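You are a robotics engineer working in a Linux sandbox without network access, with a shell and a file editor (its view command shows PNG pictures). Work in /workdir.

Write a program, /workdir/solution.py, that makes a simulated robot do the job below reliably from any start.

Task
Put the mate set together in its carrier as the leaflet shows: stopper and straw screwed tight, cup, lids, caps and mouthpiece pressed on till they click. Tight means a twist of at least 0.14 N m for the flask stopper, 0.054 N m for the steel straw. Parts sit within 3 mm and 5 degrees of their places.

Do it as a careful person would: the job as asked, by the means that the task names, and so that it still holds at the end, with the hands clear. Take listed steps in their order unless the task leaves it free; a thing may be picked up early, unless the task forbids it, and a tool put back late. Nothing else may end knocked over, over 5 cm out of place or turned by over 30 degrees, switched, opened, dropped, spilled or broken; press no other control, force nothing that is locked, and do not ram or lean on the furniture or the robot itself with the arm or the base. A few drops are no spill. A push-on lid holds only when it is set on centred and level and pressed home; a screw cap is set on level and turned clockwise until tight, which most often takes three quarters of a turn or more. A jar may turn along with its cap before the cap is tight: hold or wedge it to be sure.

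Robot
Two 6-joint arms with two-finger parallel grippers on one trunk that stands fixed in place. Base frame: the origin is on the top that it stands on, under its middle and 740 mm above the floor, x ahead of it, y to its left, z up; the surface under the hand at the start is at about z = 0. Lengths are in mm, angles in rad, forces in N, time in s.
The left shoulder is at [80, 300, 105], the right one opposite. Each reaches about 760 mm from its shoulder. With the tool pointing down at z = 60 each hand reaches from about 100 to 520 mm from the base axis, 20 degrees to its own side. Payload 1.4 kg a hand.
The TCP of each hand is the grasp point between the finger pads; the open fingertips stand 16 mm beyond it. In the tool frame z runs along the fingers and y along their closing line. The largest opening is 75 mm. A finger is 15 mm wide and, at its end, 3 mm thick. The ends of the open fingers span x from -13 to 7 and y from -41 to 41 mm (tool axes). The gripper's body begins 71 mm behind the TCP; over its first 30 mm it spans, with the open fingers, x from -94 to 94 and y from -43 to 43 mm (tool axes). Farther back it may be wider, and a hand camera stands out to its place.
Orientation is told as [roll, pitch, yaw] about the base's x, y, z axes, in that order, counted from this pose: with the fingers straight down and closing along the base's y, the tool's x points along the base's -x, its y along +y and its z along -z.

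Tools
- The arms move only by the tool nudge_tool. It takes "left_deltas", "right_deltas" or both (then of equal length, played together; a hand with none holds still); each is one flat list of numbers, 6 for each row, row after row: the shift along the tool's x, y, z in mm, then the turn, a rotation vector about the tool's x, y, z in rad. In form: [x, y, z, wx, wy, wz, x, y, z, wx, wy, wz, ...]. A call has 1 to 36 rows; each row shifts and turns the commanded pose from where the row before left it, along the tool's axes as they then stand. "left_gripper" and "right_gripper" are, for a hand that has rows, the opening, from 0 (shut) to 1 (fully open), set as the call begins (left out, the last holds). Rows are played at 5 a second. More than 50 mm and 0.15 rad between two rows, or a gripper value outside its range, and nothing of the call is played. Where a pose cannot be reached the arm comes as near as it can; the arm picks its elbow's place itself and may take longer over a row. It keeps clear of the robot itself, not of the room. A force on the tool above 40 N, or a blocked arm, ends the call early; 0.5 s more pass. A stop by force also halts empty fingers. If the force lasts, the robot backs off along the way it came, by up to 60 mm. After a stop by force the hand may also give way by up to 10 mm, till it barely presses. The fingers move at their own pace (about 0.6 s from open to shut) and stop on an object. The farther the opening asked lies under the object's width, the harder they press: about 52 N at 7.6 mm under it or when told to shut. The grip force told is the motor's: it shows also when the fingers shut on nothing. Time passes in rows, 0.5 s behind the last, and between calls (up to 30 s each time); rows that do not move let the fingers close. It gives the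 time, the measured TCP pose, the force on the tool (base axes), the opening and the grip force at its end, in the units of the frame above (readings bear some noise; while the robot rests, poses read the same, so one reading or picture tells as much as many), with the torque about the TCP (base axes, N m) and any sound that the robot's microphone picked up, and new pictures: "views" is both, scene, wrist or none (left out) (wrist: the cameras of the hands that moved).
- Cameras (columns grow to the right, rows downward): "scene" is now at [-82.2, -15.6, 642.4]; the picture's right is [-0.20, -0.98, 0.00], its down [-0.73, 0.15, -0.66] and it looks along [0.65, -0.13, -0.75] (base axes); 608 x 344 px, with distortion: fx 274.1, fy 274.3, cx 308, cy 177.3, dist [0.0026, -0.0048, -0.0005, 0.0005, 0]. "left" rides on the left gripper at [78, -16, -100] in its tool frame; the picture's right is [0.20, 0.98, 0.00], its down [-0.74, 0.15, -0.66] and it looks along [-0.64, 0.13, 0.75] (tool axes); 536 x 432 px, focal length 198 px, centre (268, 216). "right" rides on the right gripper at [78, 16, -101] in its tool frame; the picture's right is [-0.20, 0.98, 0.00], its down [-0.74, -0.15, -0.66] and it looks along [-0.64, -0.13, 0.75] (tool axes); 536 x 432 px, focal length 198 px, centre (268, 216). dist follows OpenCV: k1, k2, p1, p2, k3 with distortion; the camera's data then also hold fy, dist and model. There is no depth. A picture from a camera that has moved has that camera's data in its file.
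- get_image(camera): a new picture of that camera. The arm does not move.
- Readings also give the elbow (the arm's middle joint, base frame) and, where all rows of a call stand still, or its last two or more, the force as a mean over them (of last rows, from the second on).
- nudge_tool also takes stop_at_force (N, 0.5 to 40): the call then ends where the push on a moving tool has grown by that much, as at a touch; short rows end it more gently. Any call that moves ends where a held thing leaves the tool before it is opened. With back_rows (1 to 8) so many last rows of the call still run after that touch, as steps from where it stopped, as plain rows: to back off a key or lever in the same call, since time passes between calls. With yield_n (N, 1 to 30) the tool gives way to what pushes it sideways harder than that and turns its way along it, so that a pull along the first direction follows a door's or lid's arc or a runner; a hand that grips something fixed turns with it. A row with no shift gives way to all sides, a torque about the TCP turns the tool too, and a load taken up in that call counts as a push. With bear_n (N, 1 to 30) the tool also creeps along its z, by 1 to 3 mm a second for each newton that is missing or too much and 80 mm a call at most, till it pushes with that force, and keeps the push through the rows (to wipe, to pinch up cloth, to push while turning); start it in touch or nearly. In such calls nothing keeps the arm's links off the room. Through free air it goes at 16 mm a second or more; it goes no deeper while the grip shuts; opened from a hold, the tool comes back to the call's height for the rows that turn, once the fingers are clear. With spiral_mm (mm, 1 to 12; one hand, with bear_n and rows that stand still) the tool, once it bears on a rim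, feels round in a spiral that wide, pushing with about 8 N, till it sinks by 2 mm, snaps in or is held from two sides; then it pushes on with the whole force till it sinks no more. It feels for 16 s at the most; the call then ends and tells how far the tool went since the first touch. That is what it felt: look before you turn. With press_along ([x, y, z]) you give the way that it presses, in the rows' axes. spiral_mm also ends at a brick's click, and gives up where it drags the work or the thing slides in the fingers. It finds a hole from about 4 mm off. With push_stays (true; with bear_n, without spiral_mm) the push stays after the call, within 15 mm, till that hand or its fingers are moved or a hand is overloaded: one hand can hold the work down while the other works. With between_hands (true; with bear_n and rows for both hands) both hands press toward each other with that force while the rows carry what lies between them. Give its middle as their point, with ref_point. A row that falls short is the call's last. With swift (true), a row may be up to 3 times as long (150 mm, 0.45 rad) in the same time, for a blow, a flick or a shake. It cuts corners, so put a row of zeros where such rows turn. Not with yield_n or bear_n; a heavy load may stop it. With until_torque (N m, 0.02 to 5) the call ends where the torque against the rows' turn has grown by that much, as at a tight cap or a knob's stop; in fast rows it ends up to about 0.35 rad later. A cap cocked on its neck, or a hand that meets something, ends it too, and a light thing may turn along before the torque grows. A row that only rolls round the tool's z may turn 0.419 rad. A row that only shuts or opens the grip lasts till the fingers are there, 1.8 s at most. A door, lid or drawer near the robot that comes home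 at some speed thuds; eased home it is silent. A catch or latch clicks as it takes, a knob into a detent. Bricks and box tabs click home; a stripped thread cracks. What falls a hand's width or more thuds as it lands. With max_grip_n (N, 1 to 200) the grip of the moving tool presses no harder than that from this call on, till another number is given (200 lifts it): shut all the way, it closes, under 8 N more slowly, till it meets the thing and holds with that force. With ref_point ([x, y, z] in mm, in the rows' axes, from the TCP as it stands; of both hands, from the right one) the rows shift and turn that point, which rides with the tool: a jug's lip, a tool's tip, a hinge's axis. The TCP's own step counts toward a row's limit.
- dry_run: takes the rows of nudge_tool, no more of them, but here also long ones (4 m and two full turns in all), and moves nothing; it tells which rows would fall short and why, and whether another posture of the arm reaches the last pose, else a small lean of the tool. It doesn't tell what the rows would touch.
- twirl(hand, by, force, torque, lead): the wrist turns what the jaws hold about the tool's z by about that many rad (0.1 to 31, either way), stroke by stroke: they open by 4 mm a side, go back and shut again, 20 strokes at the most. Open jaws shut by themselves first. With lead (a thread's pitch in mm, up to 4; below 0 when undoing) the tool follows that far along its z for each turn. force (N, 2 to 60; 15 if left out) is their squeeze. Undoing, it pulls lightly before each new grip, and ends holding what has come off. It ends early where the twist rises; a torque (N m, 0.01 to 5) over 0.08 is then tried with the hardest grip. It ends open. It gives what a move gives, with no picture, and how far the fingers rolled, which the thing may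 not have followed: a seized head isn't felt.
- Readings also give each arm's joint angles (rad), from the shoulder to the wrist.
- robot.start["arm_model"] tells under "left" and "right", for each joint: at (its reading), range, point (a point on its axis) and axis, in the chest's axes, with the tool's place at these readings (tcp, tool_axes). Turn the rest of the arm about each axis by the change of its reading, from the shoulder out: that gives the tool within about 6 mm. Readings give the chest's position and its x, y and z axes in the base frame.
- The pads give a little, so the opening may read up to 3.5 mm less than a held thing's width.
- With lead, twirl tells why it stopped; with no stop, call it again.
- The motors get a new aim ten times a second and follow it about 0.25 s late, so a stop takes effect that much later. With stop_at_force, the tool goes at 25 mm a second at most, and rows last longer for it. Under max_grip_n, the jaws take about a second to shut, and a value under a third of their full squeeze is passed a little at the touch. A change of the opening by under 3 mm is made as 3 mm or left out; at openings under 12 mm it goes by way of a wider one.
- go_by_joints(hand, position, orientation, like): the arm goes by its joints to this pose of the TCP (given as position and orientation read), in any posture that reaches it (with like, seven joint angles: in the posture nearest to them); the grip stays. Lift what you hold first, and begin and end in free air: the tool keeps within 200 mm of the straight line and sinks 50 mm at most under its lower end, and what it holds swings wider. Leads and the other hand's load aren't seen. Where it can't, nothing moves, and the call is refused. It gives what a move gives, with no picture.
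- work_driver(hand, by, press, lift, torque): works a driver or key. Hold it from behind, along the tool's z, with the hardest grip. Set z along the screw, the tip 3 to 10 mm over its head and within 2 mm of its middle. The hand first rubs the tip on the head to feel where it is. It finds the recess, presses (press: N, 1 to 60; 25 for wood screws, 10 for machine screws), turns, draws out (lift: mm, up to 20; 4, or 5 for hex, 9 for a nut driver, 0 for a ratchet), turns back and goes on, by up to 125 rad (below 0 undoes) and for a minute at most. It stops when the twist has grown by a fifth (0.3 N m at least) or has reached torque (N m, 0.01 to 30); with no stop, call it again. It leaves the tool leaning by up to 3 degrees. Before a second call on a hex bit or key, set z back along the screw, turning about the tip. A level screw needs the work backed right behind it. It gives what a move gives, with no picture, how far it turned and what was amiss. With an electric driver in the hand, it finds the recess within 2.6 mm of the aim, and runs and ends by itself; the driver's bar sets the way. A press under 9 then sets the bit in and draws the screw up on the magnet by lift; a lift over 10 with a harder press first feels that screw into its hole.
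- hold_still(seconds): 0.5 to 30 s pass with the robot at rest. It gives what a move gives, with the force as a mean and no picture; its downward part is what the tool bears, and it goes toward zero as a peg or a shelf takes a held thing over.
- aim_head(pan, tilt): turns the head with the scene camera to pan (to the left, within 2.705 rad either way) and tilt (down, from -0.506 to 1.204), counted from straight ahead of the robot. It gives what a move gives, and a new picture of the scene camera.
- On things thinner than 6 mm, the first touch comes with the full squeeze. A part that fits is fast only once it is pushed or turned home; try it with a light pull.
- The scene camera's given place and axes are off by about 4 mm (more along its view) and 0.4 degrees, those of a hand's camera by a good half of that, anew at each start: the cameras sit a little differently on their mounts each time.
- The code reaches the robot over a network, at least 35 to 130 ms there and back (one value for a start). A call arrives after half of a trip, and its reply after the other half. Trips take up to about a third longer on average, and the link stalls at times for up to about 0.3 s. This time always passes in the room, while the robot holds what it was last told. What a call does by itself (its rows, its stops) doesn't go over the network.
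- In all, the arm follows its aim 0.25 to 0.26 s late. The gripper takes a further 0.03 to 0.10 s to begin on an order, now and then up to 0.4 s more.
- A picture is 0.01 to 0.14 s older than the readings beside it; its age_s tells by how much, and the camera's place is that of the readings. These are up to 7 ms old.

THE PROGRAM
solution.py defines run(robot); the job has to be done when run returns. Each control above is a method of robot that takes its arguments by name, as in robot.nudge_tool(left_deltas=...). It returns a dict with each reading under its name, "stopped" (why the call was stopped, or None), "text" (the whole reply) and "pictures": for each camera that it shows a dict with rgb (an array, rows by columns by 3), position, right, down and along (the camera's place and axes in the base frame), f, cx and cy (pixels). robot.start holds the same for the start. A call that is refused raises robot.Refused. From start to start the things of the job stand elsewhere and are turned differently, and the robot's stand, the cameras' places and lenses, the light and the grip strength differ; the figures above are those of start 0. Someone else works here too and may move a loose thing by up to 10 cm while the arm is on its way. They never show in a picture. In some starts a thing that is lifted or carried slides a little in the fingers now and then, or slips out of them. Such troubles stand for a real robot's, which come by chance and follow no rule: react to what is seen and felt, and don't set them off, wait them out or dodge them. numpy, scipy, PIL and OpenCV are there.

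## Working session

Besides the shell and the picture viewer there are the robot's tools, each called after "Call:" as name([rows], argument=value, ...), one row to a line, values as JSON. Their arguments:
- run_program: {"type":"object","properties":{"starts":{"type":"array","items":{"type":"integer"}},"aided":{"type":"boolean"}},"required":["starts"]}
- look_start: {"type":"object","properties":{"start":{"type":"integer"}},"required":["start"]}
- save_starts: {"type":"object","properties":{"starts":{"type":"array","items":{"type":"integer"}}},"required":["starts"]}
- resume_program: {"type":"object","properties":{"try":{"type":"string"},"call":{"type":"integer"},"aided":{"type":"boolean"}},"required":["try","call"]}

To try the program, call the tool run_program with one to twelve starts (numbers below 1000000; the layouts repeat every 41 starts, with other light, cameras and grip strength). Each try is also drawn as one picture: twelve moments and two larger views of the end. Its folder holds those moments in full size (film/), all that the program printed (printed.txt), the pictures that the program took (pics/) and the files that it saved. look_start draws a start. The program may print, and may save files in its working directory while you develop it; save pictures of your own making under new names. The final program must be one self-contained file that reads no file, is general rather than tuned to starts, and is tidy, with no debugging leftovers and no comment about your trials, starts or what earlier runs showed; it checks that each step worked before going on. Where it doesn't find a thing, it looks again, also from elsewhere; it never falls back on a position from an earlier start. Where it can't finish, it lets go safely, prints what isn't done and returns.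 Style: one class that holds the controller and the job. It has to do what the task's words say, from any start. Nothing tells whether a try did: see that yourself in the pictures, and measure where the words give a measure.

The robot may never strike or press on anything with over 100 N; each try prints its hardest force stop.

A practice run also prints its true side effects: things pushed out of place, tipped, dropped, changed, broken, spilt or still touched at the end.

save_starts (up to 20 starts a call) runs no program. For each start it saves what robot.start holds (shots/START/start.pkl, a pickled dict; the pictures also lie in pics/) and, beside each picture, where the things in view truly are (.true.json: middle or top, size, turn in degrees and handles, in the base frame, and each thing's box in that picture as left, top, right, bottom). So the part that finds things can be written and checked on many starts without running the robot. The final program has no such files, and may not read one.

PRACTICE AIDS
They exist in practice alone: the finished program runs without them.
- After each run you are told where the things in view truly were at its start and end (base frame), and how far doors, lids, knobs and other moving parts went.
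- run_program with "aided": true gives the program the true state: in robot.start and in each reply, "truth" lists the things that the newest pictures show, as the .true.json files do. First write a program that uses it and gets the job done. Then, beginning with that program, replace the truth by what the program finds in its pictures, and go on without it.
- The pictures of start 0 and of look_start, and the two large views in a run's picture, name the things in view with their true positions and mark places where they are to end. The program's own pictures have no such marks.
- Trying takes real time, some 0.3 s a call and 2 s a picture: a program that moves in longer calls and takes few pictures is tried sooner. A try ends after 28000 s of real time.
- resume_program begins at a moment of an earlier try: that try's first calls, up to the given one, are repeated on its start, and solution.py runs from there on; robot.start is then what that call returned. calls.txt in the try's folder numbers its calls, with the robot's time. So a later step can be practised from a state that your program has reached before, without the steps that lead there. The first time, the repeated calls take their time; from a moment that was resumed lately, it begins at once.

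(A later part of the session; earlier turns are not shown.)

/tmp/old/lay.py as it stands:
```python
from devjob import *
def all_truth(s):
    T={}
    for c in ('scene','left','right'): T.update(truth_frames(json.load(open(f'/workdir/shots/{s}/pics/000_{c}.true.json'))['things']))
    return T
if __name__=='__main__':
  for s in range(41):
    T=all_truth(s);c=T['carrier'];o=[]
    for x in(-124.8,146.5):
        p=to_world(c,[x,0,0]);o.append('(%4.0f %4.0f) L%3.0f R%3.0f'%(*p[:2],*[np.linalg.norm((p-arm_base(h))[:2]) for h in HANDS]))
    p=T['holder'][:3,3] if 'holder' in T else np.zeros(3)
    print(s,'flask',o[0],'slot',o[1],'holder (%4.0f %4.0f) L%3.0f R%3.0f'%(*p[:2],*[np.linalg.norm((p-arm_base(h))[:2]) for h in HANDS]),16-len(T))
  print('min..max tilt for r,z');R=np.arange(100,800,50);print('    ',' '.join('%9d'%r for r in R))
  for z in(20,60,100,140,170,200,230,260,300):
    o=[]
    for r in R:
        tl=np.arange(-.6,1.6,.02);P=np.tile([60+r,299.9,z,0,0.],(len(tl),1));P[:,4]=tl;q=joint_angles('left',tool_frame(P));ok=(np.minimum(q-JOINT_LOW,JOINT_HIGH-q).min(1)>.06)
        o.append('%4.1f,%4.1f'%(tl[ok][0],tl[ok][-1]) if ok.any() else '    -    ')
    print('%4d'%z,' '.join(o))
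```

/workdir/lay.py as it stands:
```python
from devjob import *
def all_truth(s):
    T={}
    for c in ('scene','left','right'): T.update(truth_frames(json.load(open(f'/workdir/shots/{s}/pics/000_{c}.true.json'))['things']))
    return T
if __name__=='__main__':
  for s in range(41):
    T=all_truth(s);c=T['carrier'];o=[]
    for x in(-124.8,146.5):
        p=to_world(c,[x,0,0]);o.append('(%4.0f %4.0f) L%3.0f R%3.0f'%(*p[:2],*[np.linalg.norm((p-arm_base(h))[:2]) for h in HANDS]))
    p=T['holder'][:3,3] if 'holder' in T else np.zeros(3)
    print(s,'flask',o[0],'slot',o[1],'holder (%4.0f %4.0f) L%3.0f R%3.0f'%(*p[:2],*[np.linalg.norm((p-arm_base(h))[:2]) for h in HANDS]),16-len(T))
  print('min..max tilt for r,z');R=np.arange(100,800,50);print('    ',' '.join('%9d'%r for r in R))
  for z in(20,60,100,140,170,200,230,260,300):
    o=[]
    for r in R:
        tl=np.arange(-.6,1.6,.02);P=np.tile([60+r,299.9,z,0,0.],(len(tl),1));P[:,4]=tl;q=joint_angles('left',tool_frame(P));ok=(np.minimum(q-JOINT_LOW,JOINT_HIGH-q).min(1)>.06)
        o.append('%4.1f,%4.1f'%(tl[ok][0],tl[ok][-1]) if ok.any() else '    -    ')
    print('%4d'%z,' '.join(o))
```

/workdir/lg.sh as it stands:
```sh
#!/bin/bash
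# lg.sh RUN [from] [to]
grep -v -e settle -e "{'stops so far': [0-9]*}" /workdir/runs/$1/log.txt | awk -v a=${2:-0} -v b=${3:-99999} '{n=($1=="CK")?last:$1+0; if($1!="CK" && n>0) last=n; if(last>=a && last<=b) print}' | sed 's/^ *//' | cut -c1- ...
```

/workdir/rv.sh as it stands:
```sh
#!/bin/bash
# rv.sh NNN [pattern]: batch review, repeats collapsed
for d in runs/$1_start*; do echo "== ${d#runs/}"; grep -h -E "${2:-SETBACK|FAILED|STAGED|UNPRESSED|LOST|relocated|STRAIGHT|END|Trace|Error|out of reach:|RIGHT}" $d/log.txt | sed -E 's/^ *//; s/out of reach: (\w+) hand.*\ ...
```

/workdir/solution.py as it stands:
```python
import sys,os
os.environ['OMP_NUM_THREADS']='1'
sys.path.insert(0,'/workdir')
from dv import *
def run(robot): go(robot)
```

```bash
cd /workdir; cp job.py solution.py; md5sum solution.py; rm -rf src_final4; cp -r src src_final4; ./rv.sh 058 "SETBACK|FAILED|UNPRESSED|LOST|Trace|Error|unshown|stopped in.*(blocked|left the tool|force)" | cut -c1-150; W=150 ./lg.sh 058_start637 150 330 | grep -A9 -B7 "SETBACK" | grep -v ^CK
```

```text
e2df73126637c7a4d27294cbdf3a5862  solution.py
== 058_start628
== 058_start634
225 SETBACK mate cup : the mate cup is not where it was | mate cup:60 leaflet:6
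== 058_start635
36 SETBACK sugar tin : the sugar tin is not where it was | sugar tin:59
== 058_start636
399 SETBACK stopper : the stopper is not where it was | stopper:92
591 SETBACK green lid : the green lid is not where it was | 
== 058_start637
217 SETBACK filter : the filter does not sit in its place | 
== 058_start638
831 UNPRESSED green cap push 14
== 058_start639
135 SETBACK flask : the fingers missed the flask | 
753 SETBACK green lid : the green lid is not where it was | green lid:55 mouthpiece:6 leaflet:7
== 058_start640
== 058_start641
== 058_start642
== 058_start643
== 058_start644
38 SETBACK sugar tin : the sugar tin is not where it was | carrier:8 flask:9 yerba tin:9 sugar tin:74 mate cup:15 filter:9 stopper
102 !! stopped in row 12 (left hand): the held thing left the tool; the commanded pose is now the measured one
103 SETBACK yerba tin : the left hand was stopped on its way | carrier:8 flask:8 yerba tin:94 sugar tin:8 mate cup:15 filter:9 sto
181 orient 4 views 73 -> 73 filter yaw 73 z 0 tilt 0 xy [421.0, 29.0]
181 plan left merit 13.2 [421.22  33.33  55.95  -1.44   0.3 ] [235.27 -73.78  70.17  -1.33   0.3 ] carrier 0.1s
198 picked F[-1.  2. -2.] T[-0.04 -0.1   0.01] op 13.0 g 24 filter yaw 73 z 34 tilt 1 xy [421.0, 30.0] pinch [ 1.   0.3 42.2]
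206 filter lined up 2 cams off [-0.5 -0.1 27.8] lean 0.1 true [-1.  1.] dz 28.0 tilt 0
212 filter lowered F[0. 1. 0.] T[-0.1  -0.01 -0.02] op 13.0 g 24 off [ 1.6 -0.4  1.6] lean 0.4 true [-1. -0.] dz 0.0 tilt 0
213 SLIP? filter 0 moved [-3.9 -1.9  1.5] turn 7.4 err [ 0.9 -0.   1.4] lean 7.5 true 0
213 filter delivered off [4.1 1.9 1.7] lean 7.5 true [-1. -0.] dz 0.0 tilt 0
217 SETBACK filter : the filter does not sit in its place |  | missed set()
219 ASSEMBLE filter
232 orient 4 views 75 -> 30 filter yaw 77 z 14 tilt 0 xy [235.0, -77.0]
232 plan right merit 12.0 [235.38 -77.65  70.67   1.29   0.1 ] [236.53 -77.85  70.64   2.1    0.1 ] carrier 0.1s
251 SLIP? filter 0 moved [-1.1  0.5 -0.3] turn 2.0 err [-0.5 -0.7 -0.4] lean 4.2 true 1
251 picked F[ 1.  0. -1.] T[-0.01 -0.01  0.01] op 13.0 g 22 filter yaw 77 z 48 tilt 1 xy [235.0, -78.0] pinch [-0.8 -0.5 43.9]
260 SLIP? filter 0 moved [0.2 0.1 0.1] turn 0.6 err [ 0.8 -0.5 -0. ] lean 0.7 true 4
265 SLIP? filter 0 moved [ 0.2  0.1 -0. ] turn 0.5 err [ 1.1 -0.7 -0.2] lean 0.2 true 3
265 filter lined up 2 cams off [-0.3  0.  26.3] lean 0.2 true [-1.  2.] dz 26.0 tilt 3
```

```bash
cd /workdir && md5sum solution.py job.py && wc -l solution.py && python mock.py smoke | cut -c1-120 | tail -2; ls runs | tail -3
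```

```text
e2df73126637c7a4d27294cbdf3a5862  solution.py
e2df73126637c7a4d27294cbdf3a5862  job.py
2478 solution.py
    12 identify flask 1 views [(66, 0, 0), (25, 90, 16), (0, 90, -71)]  

058_start642
058_start643
058_start644
```

Call:
run_program(starts=[645,646,647,648,649,650,651,652,653,654,655,656])

```text
start 645: the program ran to its end; ended at 1858 s after 846 calls; force stops 0; side effects: none; picture: runs/059_start645/film.png
truly, at the start (base frame, mm): mate carrier middle [187.0, 80.0, 37.0], turned -86.0 degrees; red flask middle [360.0, 247.0, 93.0], turned -90.0 degrees; yerba tin middle [600.0, 530.0, 50.0], turned -11.0 degrees; sugar tin middle [344.0, 59.0, 39.0], turned -10.0 degrees; wooden mate cup middle [389.0, -327.0, 44.0], turned -101.0 degrees; straw filter middle [269.0, -183.0, 26.0], turned 57.0 degrees; flask stopper middle [434.0, -20.0, 16.0], turned 147.0 degrees; steel flask cup middle [458.0, 338.0, 27.0], turned -2.0 degrees; green pouring lid middle [336.0, 400.0, 21.0], turned 43.0 degrees; green spout cap middle [280.0, 192.0, 9.0], turned 89.0 degrees; yellow pouring lid middle [523.0, -196.0, 21.0], turned -70.0 degrees; yellow spout cap middle [360.0, -19.0, 9.0], turned 84.0 degrees; steel straw middle [434.0, -169.0, 72.0], turned -102.0 degrees; blue mouthpiece middle [424.0, -218.0, 42.0], turned -102.0 degrees; straw holder middle [434.0, -169.0, 20.0], turned -12.0 degrees; leaflet middle [625.0, 78.0, 133.0], turned -97.0 degrees
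truly, at the end (base frame, mm): mate carrier middle [187.0, 80.0, 37.0], turned -86.0 degrees; red flask middle [178.0, 204.0, 107.0], turned -124.0 degrees; yerba tin middle [183.0, 125.0, 64.0], turned -70.0 degrees; sugar tin middle [188.0, 55.0, 53.0], turned -33.0 degrees; wooden mate cup middle [193.0, -12.0, 58.0], turned -32.0 degrees; straw filter middle [197.0, -66.0, 40.0], turned 91.0 degrees; steel flask cup middle [178.0, 204.0, 198.0], turned -46.0 degrees; green pouring lid middle [183.0, 125.0, 128.0], turned -33.0 degrees; green spout cap middle [183.0, 125.0, 145.0], turned 73.0 degrees; yellow pouring lid middle [188.0, 55.0, 106.0], turned 9.0 degrees; yellow spout cap middle [188.0, 55.0, 123.0], turned 87.0 degrees; steel straw middle [197.0, -66.0, 122.0], turned -30.0 degrees; blue mouthpiece middle [197.0, -66.0, 185.0], turned -55.0 degrees
Setback: the yerba tin is not where it was.
The mate set is put together.

start 646: the program ran to its end; ended at 2314 s after 1048 calls; force stops 0; side effects: none; picture: runs/059_start646/film.png
truly, at the start (base frame, mm): mate carrier middle [247.0, 44.0, 37.0], turned -171.0 degrees; red flask middle [289.0, 174.0, 93.0], turned -91.0 degrees; yerba tin middle [647.0, 241.0, 50.0], turned -131.0 degrees; sugar tin middle [390.0, -535.0, 39.0], turned -127.0 degrees; wooden mate cup middle [306.0, -85.0, 44.0], turned 16.0 degrees; straw filter middle [628.0, -372.0, 26.0], turned 26.0 degrees; flask stopper middle [430.0, 216.0, 16.0], turned 16.0 degrees; steel flask cup middle [446.0, -92.0, 27.0], turned -58.0 degrees; green pouring lid middle [456.0, 393.0, 21.0], turned 76.0 degrees; green spout cap middle [491.0, 180.0, 9.0], turned 146.0 degrees; yellow pouring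 lid middle [250.0, -338.0, 21.0], turned -98.0 degrees; yellow spout cap middle [312.0, -407.0, 9.0], turned 139.0 degrees; steel straw middle [443.0, -335.0, 72.0], turned -111.0 degrees; blue mouthpiece middle [426.0, -382.0, 42.0], turned -111.0 degrees; straw holder middle [443.0, -335.0, 20.0], turned -21.0 degrees; leaflet middle [659.0, -101.0, 133.0], turned -89.0 degrees
truly, at the end (base frame, mm): mate carrier middle [247.0, 44.0, 37.0], turned -171.0 degrees; red flask middle [370.0, 63.0, 107.0], turned -105.0 degrees; yerba tin middle [294.0, 51.0, 64.0], turned -179.0 degrees; sugar tin middle [223.0, 40.0, 53.0], turned -30.0 degrees; wooden mate cup middle [157.0, 29.0, 58.0], turned 30.0 degrees; straw filter middle [103.0, 21.0, 40.0], turned -172.0 degrees; steel flask cup middle [370.0, 63.0, 198.0], turned -50.0 degrees; green pouring lid middle [294.0, 51.0, 128.0], turned 51.0 degrees; green spout cap middle [294.0, 51.0, 145.0], turned 158.0 degrees; yellow pouring lid middle [223.0, 40.0, 106.0], turned -10.0 degrees; yellow spout cap middle [223.0, 40.0, 123.0], turned -136.0 degrees; steel straw middle [103.0, 21.0, 122.0], turned -12.0 degrees; blue mouthpiece middle [103.0, 21.0, 185.0], turned -10.0 degrees
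Setback: the yerba tin slipped out of the fingers.
Setback: no room for the hand with the filter.
Setback: the straw is not where it was.
The mate set is put together.

start 647: the program ran to its end; ended at 2370 s after 1060 calls; force stops 0; side effects: none; picture: runs/059_start647/film.png
truly, at the start (base frame, mm): mate carrier middle [251.0, -238.0, 37.0], turned 99.0 degrees; red flask middle [340.0, 117.0, 93.0], turned 14.0 degrees; yerba tin middle [417.0, -41.0, 50.0], turned -151.0 degrees; sugar tin middle [444.0, -648.0, 39.0], turned -86.0 degrees; wooden mate cup middle [394.0, -285.0, 44.0], turned -176.0 degrees; straw filter middle [213.0, -503.0, 26.0], turned 11.0 degrees; flask stopper middle [481.0, 85.0, 16.0], turned -141.0 degrees; steel flask cup middle [458.0, -176.0, 27.0], turned -23.0 degrees; green pouring lid middle [498.0, 183.0, 21.0], turned 41.0 degrees; green spout cap middle [430.0, 29.0, 9.0], turned 1.0 degrees; yellow pouring lid middle [477.0, -294.0, 21.0], turned 31.0 degrees; yellow spout cap middle [346.0, -494.0, 9.0], turned 64.0 degrees; steel straw middle [447.0, -447.0, 72.0], turned -107.0 degrees; blue mouthpiece middle [433.0, -495.0, 42.0], turned -107.0 degrees; straw holder middle [447.0, -447.0, 20.0], turned -17.0 degrees
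truly, at the end (base frame, mm): mate carrier middle [251.0, -238.0, 37.0], turned 99.0 degrees; red flask middle [270.0, -361.0, 107.0], turned -85.0 degrees; yerba tin middle [258.0, -283.0, 64.0], turned 143.0 degrees; sugar tin middle [247.0, -215.0, 53.0], turned -42.0 degrees; wooden mate cup middle [238.0, -148.0, 58.0], turned -93.0 degrees; straw filter middle [229.0, -94.0, 40.0], turned 99.0 degrees; steel flask cup middle [270.0, -361.0, 198.0], turned -57.0 degrees; green pouring lid middle [258.0, -283.0, 128.0], turned -15.0 degrees; green spout cap middle [258.0, -283.0, 145.0], turned -70.0 degrees; yellow pouring lid middle [247.0, -215.0, 106.0], turned 89.0 degrees; yellow spout cap middle [247.0, -215.0, 123.0], turned 88.0 degrees; steel straw middle [229.0, -94.0, 122.0], turned -24.0 degrees; blue mouthpiece middle [229.0, -94.0, 185.0], turned -29.0 degrees
Setback: the filter does not go into its place.
The mate set is put together.

start 648: the program ran to its end; ended at 2013 s after 894 calls; force stops 0; side effects: none; picture: runs/059_start648/film.png
truly, at the start (base frame, mm): mate carrier middle [221.0, 7.0, 37.0], turned 85.0 degrees; red flask middle [353.0, -24.0, 93.0], turned 172.0 degrees; yerba tin middle [456.0, 203.0, 50.0], turned 169.0 degrees; sugar tin middle [573.0, -404.0, 39.0], turned -62.0 degrees; wooden mate cup middle [554.0, -567.0, 44.0], turned -159.0 degrees; straw filter middle [342.0, -111.0, 26.0], turned -143.0 degrees; flask stopper middle [371.0, 438.0, 16.0], turned 14.0 degrees; steel flask cup middle [483.0, 42.0, 27.0], turned 123.0 degrees; green pouring lid middle [683.0, 236.0, 21.0], turned 160.0 degrees; green spout cap middle [387.0, 253.0, 9.0], turned -83.0 degrees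; yellow pouring lid middle [410.0, -121.0, 21.0], turned -93.0 degrees; yellow spout cap middle [284.0, -362.0, 9.0], turned -51.0 degrees; steel straw middle [405.0, -391.0, 72.0], turned -96.0 degrees; blue mouthpiece middle [400.0, -441.0, 42.0], turned -96.0 degrees; straw holder middle [405.0, -391.0, 20.0], turned -6.0 degrees; leaflet middle [666.0, -45.0, 133.0], turned -91.0 degrees
truly, at the end (base frame, mm): mate carrier middle [221.0, 7.0, 37.0], turned 85.0 degrees; red flask middle [210.0, -115.0, 107.0], turned 169.0 degrees; yerba tin middle [217.0, -38.0, 64.0], turned 124.0 degrees; sugar tin middle [224.0, 31.0, 53.0], turned 17.0 degrees; wooden mate cup middle [230.0, 99.0, 58.0], turned -75.0 degrees; straw filter middle [233.0, 153.0, 40.0], turned -95.0 degrees; steel flask cup middle [210.0, -115.0, 198.0], turned 85.0 degrees; green pouring lid middle [217.0, -38.0, 128.0], turned 101.0 degrees; green spout cap middle [217.0, -38.0, 145.0], turned -163.0 degrees; yellow pouring lid middle [224.0, 31.0, 106.0], turned -56.0 degrees; yellow spout cap middle [224.0, 31.0, 123.0], turned 29.0 degrees; steel straw middle [233.0, 153.0, 122.0], turned 11.0 degrees; blue mouthpiece middle [233.0, 153.0, 185.0], turned -4.0 degrees
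Setback: the sugar tin is not where it was.
Setback: a thing was moved.
The mate set is put together.

start 649: the program ran to its end; ended at 2018 s after 871 calls; force stops 0; side effects: none; picture: runs/059_start649/film.png
truly, at the start (base frame, mm): mate carrier middle [252.0, -196.0, 37.0], turned 89.0 degrees; red flask middle [468.0, 351.0, 93.0], turned -89.0 degrees; yerba tin middle [215.0, 244.0, 50.0], turned -78.0 degrees; sugar tin middle [402.0, -514.0, 39.0], turned -164.0 degrees; wooden mate cup middle [372.0, -124.0, 44.0], turned -71.0 degrees; straw filter middle [451.0, -215.0, 26.0], turned 125.0 degrees; flask stopper middle [506.0, -21.0, 16.0], turned -8.0 degrees; steel flask cup middle [312.0, 57.0, 27.0], turned 175.0 degrees; green pouring lid middle [545.0, 184.0, 21.0], turned 86.0 degrees; green spout cap middle [422.0, 46.0, 9.0], turned -157.0 degrees; yellow pouring lid middle [523.0, -485.0, 21.0], turned 37.0 degrees; steel straw middle [381.0, -351.0, 72.0], turned -110.0 degrees; blue mouthpiece middle [365.0, -398.0, 42.0], turned -110.0 degrees; straw holder middle [381.0, -351.0, 20.0], turned -20.0 degrees; leaflet middle [661.0, -151.0, 133.0], turned -91.0 degrees
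truly, at the end (base frame, mm): mate carrier middle [252.0, -196.0, 37.0], turned 89.0 degrees; red flask middle [249.0, -320.0, 107.0], turned -176.0 degrees; yerba tin middle [252.0, -242.0, 64.0], turned -93.0 degrees; sugar tin middle [254.0, -173.0, 53.0], turned -112.0 degrees; wooden mate cup middle [255.0, -104.0, 58.0], turned -44.0 degrees; straw filter middle [256.0, -50.0, 40.0], turned 89.0 degrees; steel flask cup middle [249.0, -320.0, 198.0], turned 164.0 degrees; green pouring lid middle [252.0, -242.0, 128.0], turned 28.0 degrees; green spout cap middle [252.0, -242.0, 145.0], turned 107.0 degrees; yellow pouring lid middle [254.0, -173.0, 106.0], turned 127.0 degrees; yellow spout cap middle [254.0, -173.0, 123.0], turned -161.0 degrees; steel straw middle [256.0, -50.0, 122.0], turned 10.0 degrees; blue mouthpiece middle [256.0, -50.0, 185.0], turned -62.0 degrees
The mate set is put together.

start 650: the program ran to its end; ended at 1916 s after 849 calls; force stops 0; side effects: none; picture: runs/059_start650/film.png
truly, at the start (base frame, mm): mate carrier middle [321.0, -13.0, 37.0], turned 31.0 degrees; red flask middle [413.0, 225.0, 93.0], turned 90.0 degrees; yerba tin middle [300.0, 249.0, 50.0], turned -60.0 degrees; sugar tin middle [236.0, -317.0, 39.0], turned -27.0 degrees; wooden mate cup middle [639.0, -307.0, 44.0], turned 23.0 degrees; steel flask cup middle [395.0, 325.0, 27.0], turned 65.0 degrees; green spout cap middle [529.0, 377.0, 9.0], turned -4.0 degrees; yellow pouring lid middle [324.0, -450.0, 21.0], turned 110.0 degrees; yellow spout cap middle [569.0, -287.0, 9.0], turned 163.0 degrees; steel straw middle [463.0, -300.0, 72.0], turned -89.0 degrees; blue mouthpiece middle [464.0, -350.0, 42.0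], turned -89.0 degrees; straw holder middle [463.0, -300.0, 20.0], turned 1.0 degrees; leaflet middle [640.0, 15.0, 133.0], turned -95.0 degrees
truly, at the end (base frame, mm): mate carrier middle [321.0, -13.0, 37.0], turned 31.0 degrees; red flask middle [213.0, -76.0, 107.0], turned 34.0 degrees; yerba tin middle [281.0, -36.0, 64.0], turned -72.0 degrees; sugar tin middle [341.0, -2.0, 53.0], turned 60.0 degrees; wooden mate cup middle [401.0, 34.0, 58.0], turned 46.0 degrees; straw filter middle [447.0, 62.0, 40.0], turned 30.0 degrees; steel flask cup middle [213.0, -76.0, 198.0], turned -7.0 degrees; green pouring lid middle [281.0, -36.0, 128.0], turned 132.0 degrees; green spout cap middle [281.0, -36.0, 145.0], turned -116.0 degrees; yellow pouring lid middle [341.0, -2.0, 106.0], turned -152.0 degrees; yellow spout cap middle [341.0, -2.0, 123.0], turned -129.0 degrees; steel straw middle [447.0, 62.0, 122.0], turned -24.0 degrees; blue mouthpiece middle [447.0, 62.0, 185.0], turned -38.0 degrees
The mate set is put together.

start 651: the program ran to its end; ended at 1996 s after 867 calls; force stops 0; side effects: none; picture: runs/059_start651/film.png
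truly, at the start (base frame, mm): mate carrier middle [165.0, 38.0, 37.0], turned 93.0 degrees; red flask middle [129.0, 390.0, 93.0], turned -27.0 degrees; yerba tin middle [513.0, 620.0, 50.0], turned 66.0 degrees; sugar tin middle [449.0, -336.0, 39.0], turned -127.0 degrees; wooden mate cup middle [409.0, 186.0, 44.0], turned -94.0 degrees; straw filter middle [477.0, -24.0, 26.0], turned 126.0 degrees; flask stopper middle [299.0, 98.0, 16.0], turned 81.0 degrees; steel flask cup middle [308.0, 674.0, 27.0], turned 23.0 degrees; green pouring lid middle [351.0, 347.0, 21.0], turned 115.0 degrees; green spout cap middle [459.0, 373.0, 9.0], turned -3.0 degrees; yellow pouring lid middle [450.0, -191.0, 21.0], turned -79.0 degrees; yellow spout cap middle [391.0, 67.0, 9.0], turned 123.0 degrees; steel straw middle [340.0, -121.0, 72.0], turned -111.0 degrees; blue mouthpiece middle [322.0, -167.0, 42.0], turned -111.0 degrees; straw holder middle [340.0, -121.0, 20.0], turned -21.0 degrees; leaflet middle [617.0, 164.0, 133.0], turned -91.0 degrees
truly, at the end (base frame, mm): mate carrier middle [165.0, 38.0, 37.0], turned 93.0 degrees; red flask middle [172.0, -86.0, 107.0], turned -179.0 degrees; yerba tin middle [168.0, -7.0, 64.0], turned -51.0 degrees; sugar tin middle [163.0, 61.0, 53.0], turned -47.0 degrees; wooden mate cup middle [160.0, 130.0, 58.0], turned -177.0 degrees; straw filter middle [156.0, 184.0, 40.0], turned -87.0 degrees; steel flask cup middle [172.0, -86.0, 198.0], turned -108.0 degrees; green pouring lid middle [168.0, -7.0, 128.0], turned 35.0 degrees; green spout cap middle [168.0, -7.0, 145.0], turned -84.0 degrees; yellow pouring lid middle [163.0, 61.0, 106.0], turned -20.0 degrees; yellow spout cap middle [163.0, 61.0, 123.0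], turned 92.0 degrees; steel straw middle [156.0, 184.0, 122.0], turned -46.0 degrees; blue mouthpiece middle [156.0, 184.0, 185.0], turned -60.0 degrees
Setback: no way to bring the yerba tin to its place.
Setback: no way to bring the yerba tin to its place.
Setback: no way to bring the yerba tin to its place.
Setback: a thing was moved.
Setback: the fingers missed the stopper.
The mate set is put together.

start 652: the program ran to its end; ended at 2144 s after 957 calls; force stops 0; side effects: none; picture: runs/059_start652/film.png
truly, at the start (base frame, mm): mate carrier middle [223.0, 94.0, 37.0], turned -72.0 degrees; red flask middle [266.0, 436.0, 93.0], turned 99.0 degrees; yerba tin middle [512.0, 510.0, 50.0], turned -178.0 degrees; sugar tin middle [480.0, -428.0, 39.0], turned 135.0 degrees; wooden mate cup middle [256.0, -274.0, 44.0], turned -79.0 degrees; straw filter middle [419.0, 148.0, 26.0], turned 61.0 degrees; flask stopper middle [410.0, 287.0, 16.0], turned 11.0 degrees; steel flask cup middle [509.0, 292.0, 27.0], turned -136.0 degrees; green pouring lid middle [371.0, 526.0, 21.0], turned -104.0 degrees; green spout cap middle [651.0, 387.0, 9.0], turned -171.0 degrees; yellow pouring lid middle [413.0, -243.0, 21.0], turned -132.0 degrees; yellow spout cap middle [523.0, -144.0, 9.0], turned -44.0 degrees; steel straw middle [407.0, -81.0, 72.0], turned -85.0 degrees; blue mouthpiece middle [412.0, -131.0, 42.0], turned -85.0 degrees; straw holder middle [407.0, -81.0, 20.0], turned 5.0 degrees; leaflet middle [674.0, 23.0, 133.0], turned -91.0 degrees
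truly, at the end (base frame, mm): mate carrier middle [223.0, 94.0, 37.0], turned -72.0 degrees; red flask middle [186.0, 211.0, 107.0], turned 21.0 degrees; yerba tin middle [210.0, 137.0, 64.0], turned 133.0 degrees; sugar tin middle [230.0, 70.0, 53.0], turned -143.0 degrees; wooden mate cup middle [251.0, 5.0, 58.0], turned 17.0 degrees; straw filter middle [267.0, -45.0, 40.0], turned 107.0 degrees; steel flask cup middle [186.0, 211.0, 198.0], turned -169.0 degrees; green pouring lid middle [210.0, 137.0, 128.0], turned 173.0 degrees; green spout cap middle [210.0, 137.0, 145.0], turned -172.0 degrees; yellow pouring lid middle [230.0, 70.0, 106.0], turned -64.0 degrees; yellow spout cap middle [230.0, 70.0, 123.0], turned 15.0 degrees; steel straw middle [267.0, -45.0, 122.0], turned -56.0 degrees; blue mouthpiece middle [267.0, -45.0, 185.0], turned -58.0 degrees
The mate set is put together.

start 653: the program ran to its end; ended at 1963 s after 885 calls; force stops 0; side effects: none; picture: runs/059_start653/film.png
truly, at the start (base frame, mm): mate carrier middle [212.0, 12.0, 37.0], turned 100.0 degrees; red flask middle [512.0, 332.0, 93.0], turned 114.0 degrees; yerba tin middle [302.0, 382.0, 50.0], turned -16.0 degrees; sugar tin middle [232.0, -228.0, 39.0], turned -161.0 degrees; wooden mate cup middle [455.0, -506.0, 44.0], turned 174.0 degrees; flask stopper middle [334.0, 277.0, 16.0], turned 49.0 degrees; steel flask cup middle [553.0, 215.0, 27.0], turned -39.0 degrees; green pouring lid middle [423.0, 89.0, 21.0], turned -160.0 degrees; green spout cap middle [378.0, 400.0, 9.0], turned 85.0 degrees; yellow pouring lid middle [512.0, -91.0, 21.0], turned -78.0 degrees; yellow spout cap middle [413.0, -178.0, 9.0], turned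 -59.0 degrees; steel straw middle [407.0, -295.0, 72.0], turned -88.0 degrees; blue mouthpiece middle [409.0, -342.0, 42.0], turned -88.0 degrees; straw holder middle [407.0, -292.0, 20.0], turned 2.0 degrees; leaflet middle [664.0, -86.0, 133.0], turned -93.0 degrees
truly, at the end (base frame, mm): mate carrier middle [212.0, 12.0, 37.0], turned 100.0 degrees; red flask middle [232.0, -110.0, 107.0], turned 41.0 degrees; yerba tin middle [220.0, -33.0, 64.0], turned -101.0 degrees; sugar tin middle [208.0, 35.0, 53.0], turned -83.0 degrees; wooden mate cup middle [197.0, 103.0, 58.0], turned -88.0 degrees; straw filter middle [187.0, 156.0, 40.0], turned -80.0 degrees; steel flask cup middle [232.0, -110.0, 198.0], turned -97.0 degrees; green pouring lid middle [220.0, -33.0, 128.0], turned 165.0 degrees; green spout cap middle [220.0, -33.0, 145.0], turned 3.0 degrees; yellow pouring lid middle [208.0, 35.0, 106.0], turned -36.0 degrees; yellow spout cap middle [208.0, 35.0, 123.0], turned -58.0 degrees; steel straw middle [187.0, 156.0, 122.0], turned 19.0 degrees; blue mouthpiece middle [187.0, 156.0, 185.0], turned -6.0 degrees
The mate set is put together.

start 654: the program ran to its end; ended at 1898 s after 818 calls; force stops 0; side effects: none; picture: runs/059_start654/film.png
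truly, at the start (base frame, mm): mate carrier middle [236.0, -34.0, 37.0], turned 89.0 degrees; red flask middle [512.0, 372.0, 93.0], turned -96.0 degrees; yerba tin middle [267.0, 356.0, 50.0], turned 79.0 degrees; sugar tin middle [481.0, -425.0, 39.0], turned 103.0 degrees; wooden mate cup middle [572.0, -426.0, 44.0], turned -99.0 degrees; straw filter middle [395.0, -452.0, 26.0], turned 46.0 degrees; flask stopper middle [342.0, -163.0, 16.0], turned 27.0 degrees; steel flask cup middle [397.0, 70.0, 27.0], turned -176.0 degrees; green pouring lid middle [407.0, 288.0, 21.0], turned -54.0 degrees; green spout cap middle [326.0, -24.0, 9.0], turned 168.0 degrees; yellow pouring lid middle [366.0, -267.0, 21.0], turned -15.0 degrees; yellow spout cap middle [353.0, -358.0, 9.0], turned 177.0 degrees; steel straw middle [305.0, -491.0, 72.0], turned -86.0 degrees; blue mouthpiece middle [308.0, -541.0, 42.0], turned -86.0 degrees; straw holder middle [305.0, -491.0, 20.0], turned 4.0 degrees; leaflet middle [597.0, -146.0, 133.0], turned -93.0 degrees
truly, at the end (base frame, mm): mate carrier middle [236.0, -35.0, 37.0], turned 89.0 degrees; red flask middle [232.0, -158.0, 107.0], turned 179.0 degrees; yerba tin middle [235.0, -81.0, 64.0], turned -24.0 degrees; sugar tin middle [236.0, -11.0, 53.0], turned 179.0 degrees; wooden mate cup middle [238.0, 58.0, 58.0], turned -79.0 degrees; straw filter middle [238.0, 112.0, 40.0], turned 89.0 degrees; steel flask cup middle [232.0, -158.0, 198.0], turned 164.0 degrees; green pouring lid middle [235.0, -81.0, 128.0], turned -130.0 degrees; green spout cap middle [235.0, -81.0, 145.0], turned -127.0 degrees; yellow pouring lid middle [236.0, -11.0, 106.0], turned 38.0 degrees; yellow spout cap middle [236.0,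 -11.0, 123.0], turned -123.0 degrees; steel straw middle [238.0, 112.0, 122.0], turned 42.0 degrees; blue mouthpiece middle [238.0, 112.0, 185.0], turned 31.0 degrees
The mate set is put together.

start 655: the program ran to its end; ended at 1930 s after 855 calls; force stops 0; side effects: none; picture: runs/059_start655/film.png
truly, at the start (base frame, mm): mate carrier middle [284.0, -135.0, 37.0], turned -86.0 degrees; red flask middle [454.0, 226.0, 93.0], turned 61.0 degrees; yerba tin middle [273.0, 125.0, 50.0], turned 127.0 degrees; sugar tin middle [550.0, -464.0, 39.0], turned -176.0 degrees; wooden mate cup middle [436.0, -93.0, 44.0], turned -102.0 degrees; straw filter middle [486.0, -464.0, 26.0], turned 169.0 degrees; flask stopper middle [365.0, 232.0, 16.0], turned 138.0 degrees; steel flask cup middle [408.0, 130.0, 27.0], turned -168.0 degrees; green pouring lid middle [376.0, 335.0, 21.0], turned 139.0 degrees; green spout cap middle [442.0, 417.0, 9.0], turned -84.0 degrees; yellow pouring lid middle [453.0, -191.0, 21.0], turned -102.0 degrees; yellow spout cap middle [427.0, -336.0, 9.0], turned -163.0 degrees; steel straw middle [303.0, -468.0, 72.0], turned -82.0 degrees; blue mouthpiece middle [310.0, -518.0, 42.0], turned -82.0 degrees; straw holder middle [303.0, -468.0, 20.0], turned 8.0 degrees; leaflet middle [667.0, -60.0, 133.0], turned -94.0 degrees
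truly, at the end (base frame, mm): mate carrier middle [284.0, -135.0, 37.0], turned -86.0 degrees; red flask middle [275.0, -12.0, 107.0], turned 8.0 degrees; yerba tin middle [281.0, -90.0, 64.0], turned 109.0 degrees; sugar tin middle [286.0, -160.0, 53.0], turned -126.0 degrees; wooden mate cup middle [291.0, -228.0, 58.0], turned -69.0 degrees; straw filter middle [294.0, -281.0, 40.0], turned -87.0 degrees; steel flask cup middle [275.0, -12.0, 198.0], turned -142.0 degrees; green pouring lid middle [281.0, -90.0, 128.0], turned 61.0 degrees; green spout cap middle [281.0, -90.0, 145.0], turned -174.0 degrees; yellow pouring lid middle [286.0, -160.0, 106.0], turned -40.0 degrees; yellow spout cap middle [286.0, -160.0, 123.0], turned -160.0 degrees; steel straw middle [294.0, -281.0, 122.0], turned -33.0 degrees; blue mouthpiece middle [294.0, -281.0, 185.0], turned -37.0 degrees
The mate set is put together.

start 656: the program ran to its end; ended at 1924 s after 831 calls; force stops 0; side effects: none; picture: runs/059_start656/film.png
truly, at the start (base frame, mm): mate carrier middle [239.0, -145.0, 37.0], turned -82.0 degrees; red flask middle [608.0, 150.0, 93.0], turned -174.0 degrees; yerba tin middle [319.0, 141.0, 50.0], turned -108.0 degrees; sugar tin middle [524.0, -549.0, 39.0], turned 8.0 degrees; wooden mate cup middle [383.0, -258.0, 44.0], turned -99.0 degrees; straw filter middle [364.0, -11.0, 26.0], turned 33.0 degrees; flask stopper middle [505.0, 247.0, 16.0], turned -27.0 degrees; steel flask cup middle [377.0, 55.0, 27.0], turned 104.0 degrees; green pouring lid middle [543.0, 339.0, 21.0], turned -67.0 degrees; green spout cap middle [451.0, 42.0, 9.0], turned -159.0 degrees; yellow pouring lid middle [421.0, -75.0, 21.0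], turned 120.0 degrees; yellow spout cap middle [463.0, -324.0, 9.0], turned -69.0 degrees; steel straw middle [353.0, -457.0, 72.0], turned -112.0 degrees; blue mouthpiece middle [334.0, -503.0, 42.0], turned -112.0 degrees; straw holder middle [353.0, -457.0, 20.0], turned -22.0 degrees; leaflet middle [652.0, -155.0, 133.0], turned -92.0 degrees
truly, at the end (base frame, mm): mate carrier middle [239.0, -145.0, 37.0], turned -82.0 degrees; red flask middle [222.0, -22.0, 107.0], turned 128.0 degrees; yerba tin middle [234.0, -99.0, 64.0], turned -146.0 degrees; sugar tin middle [242.0, -168.0, 53.0], turned 49.0 degrees; wooden mate cup middle [253.0, -236.0, 58.0], turned -43.0 degrees; straw filter middle [259.0, -290.0, 40.0], turned -84.0 degrees; steel flask cup middle [222.0, -22.0, 198.0], turned 105.0 degrees; green pouring lid middle [234.0, -99.0, 128.0], turned -98.0 degrees; green spout cap middle [234.0, -99.0, 145.0], turned -118.0 degrees; yellow pouring lid middle [242.0, -168.0, 106.0], turned 158.0 degrees; yellow spout cap middle [242.0, -168.0, 123.0], turned -41.0 degrees; steel straw middle [259.0, -290.0, 122.0], turned -61.0 degrees; blue mouthpiece middle [259.0, -290.0, 185.0], turned -71.0 degrees
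The mate set is put together.
```

```bash
cd /workdir && ls runs/059_start645 && for s in 646 647 651; do echo "== $s"; cat runs/059_start$s/printed.txt | head -12; done; ls runs/059_start645/film | tail -5
```

```text
calls.txt
film
film.png
pics
printed.txt
solution.py
== 646
Setback: the yerba tin slipped out of the fingers.
Setback: no room for the hand with the filter.
Setback: the straw is not where it was.
The mate set is put together.
== 647
Setback: the filter does not go into its place.
The mate set is put together.
== 651
Setback: no way to bring the yerba tin to its place.
Setback: no way to bring the yerba tin to its place.
Setback: no way to bring the yerba tin to its place.
Setback: a thing was moved.
Setback: the fingers missed the stopper.
The mate set is put together.
07_935s.png
08_1281s.png
09_1510s.png
10_1774s.png
11_1858s.png
```

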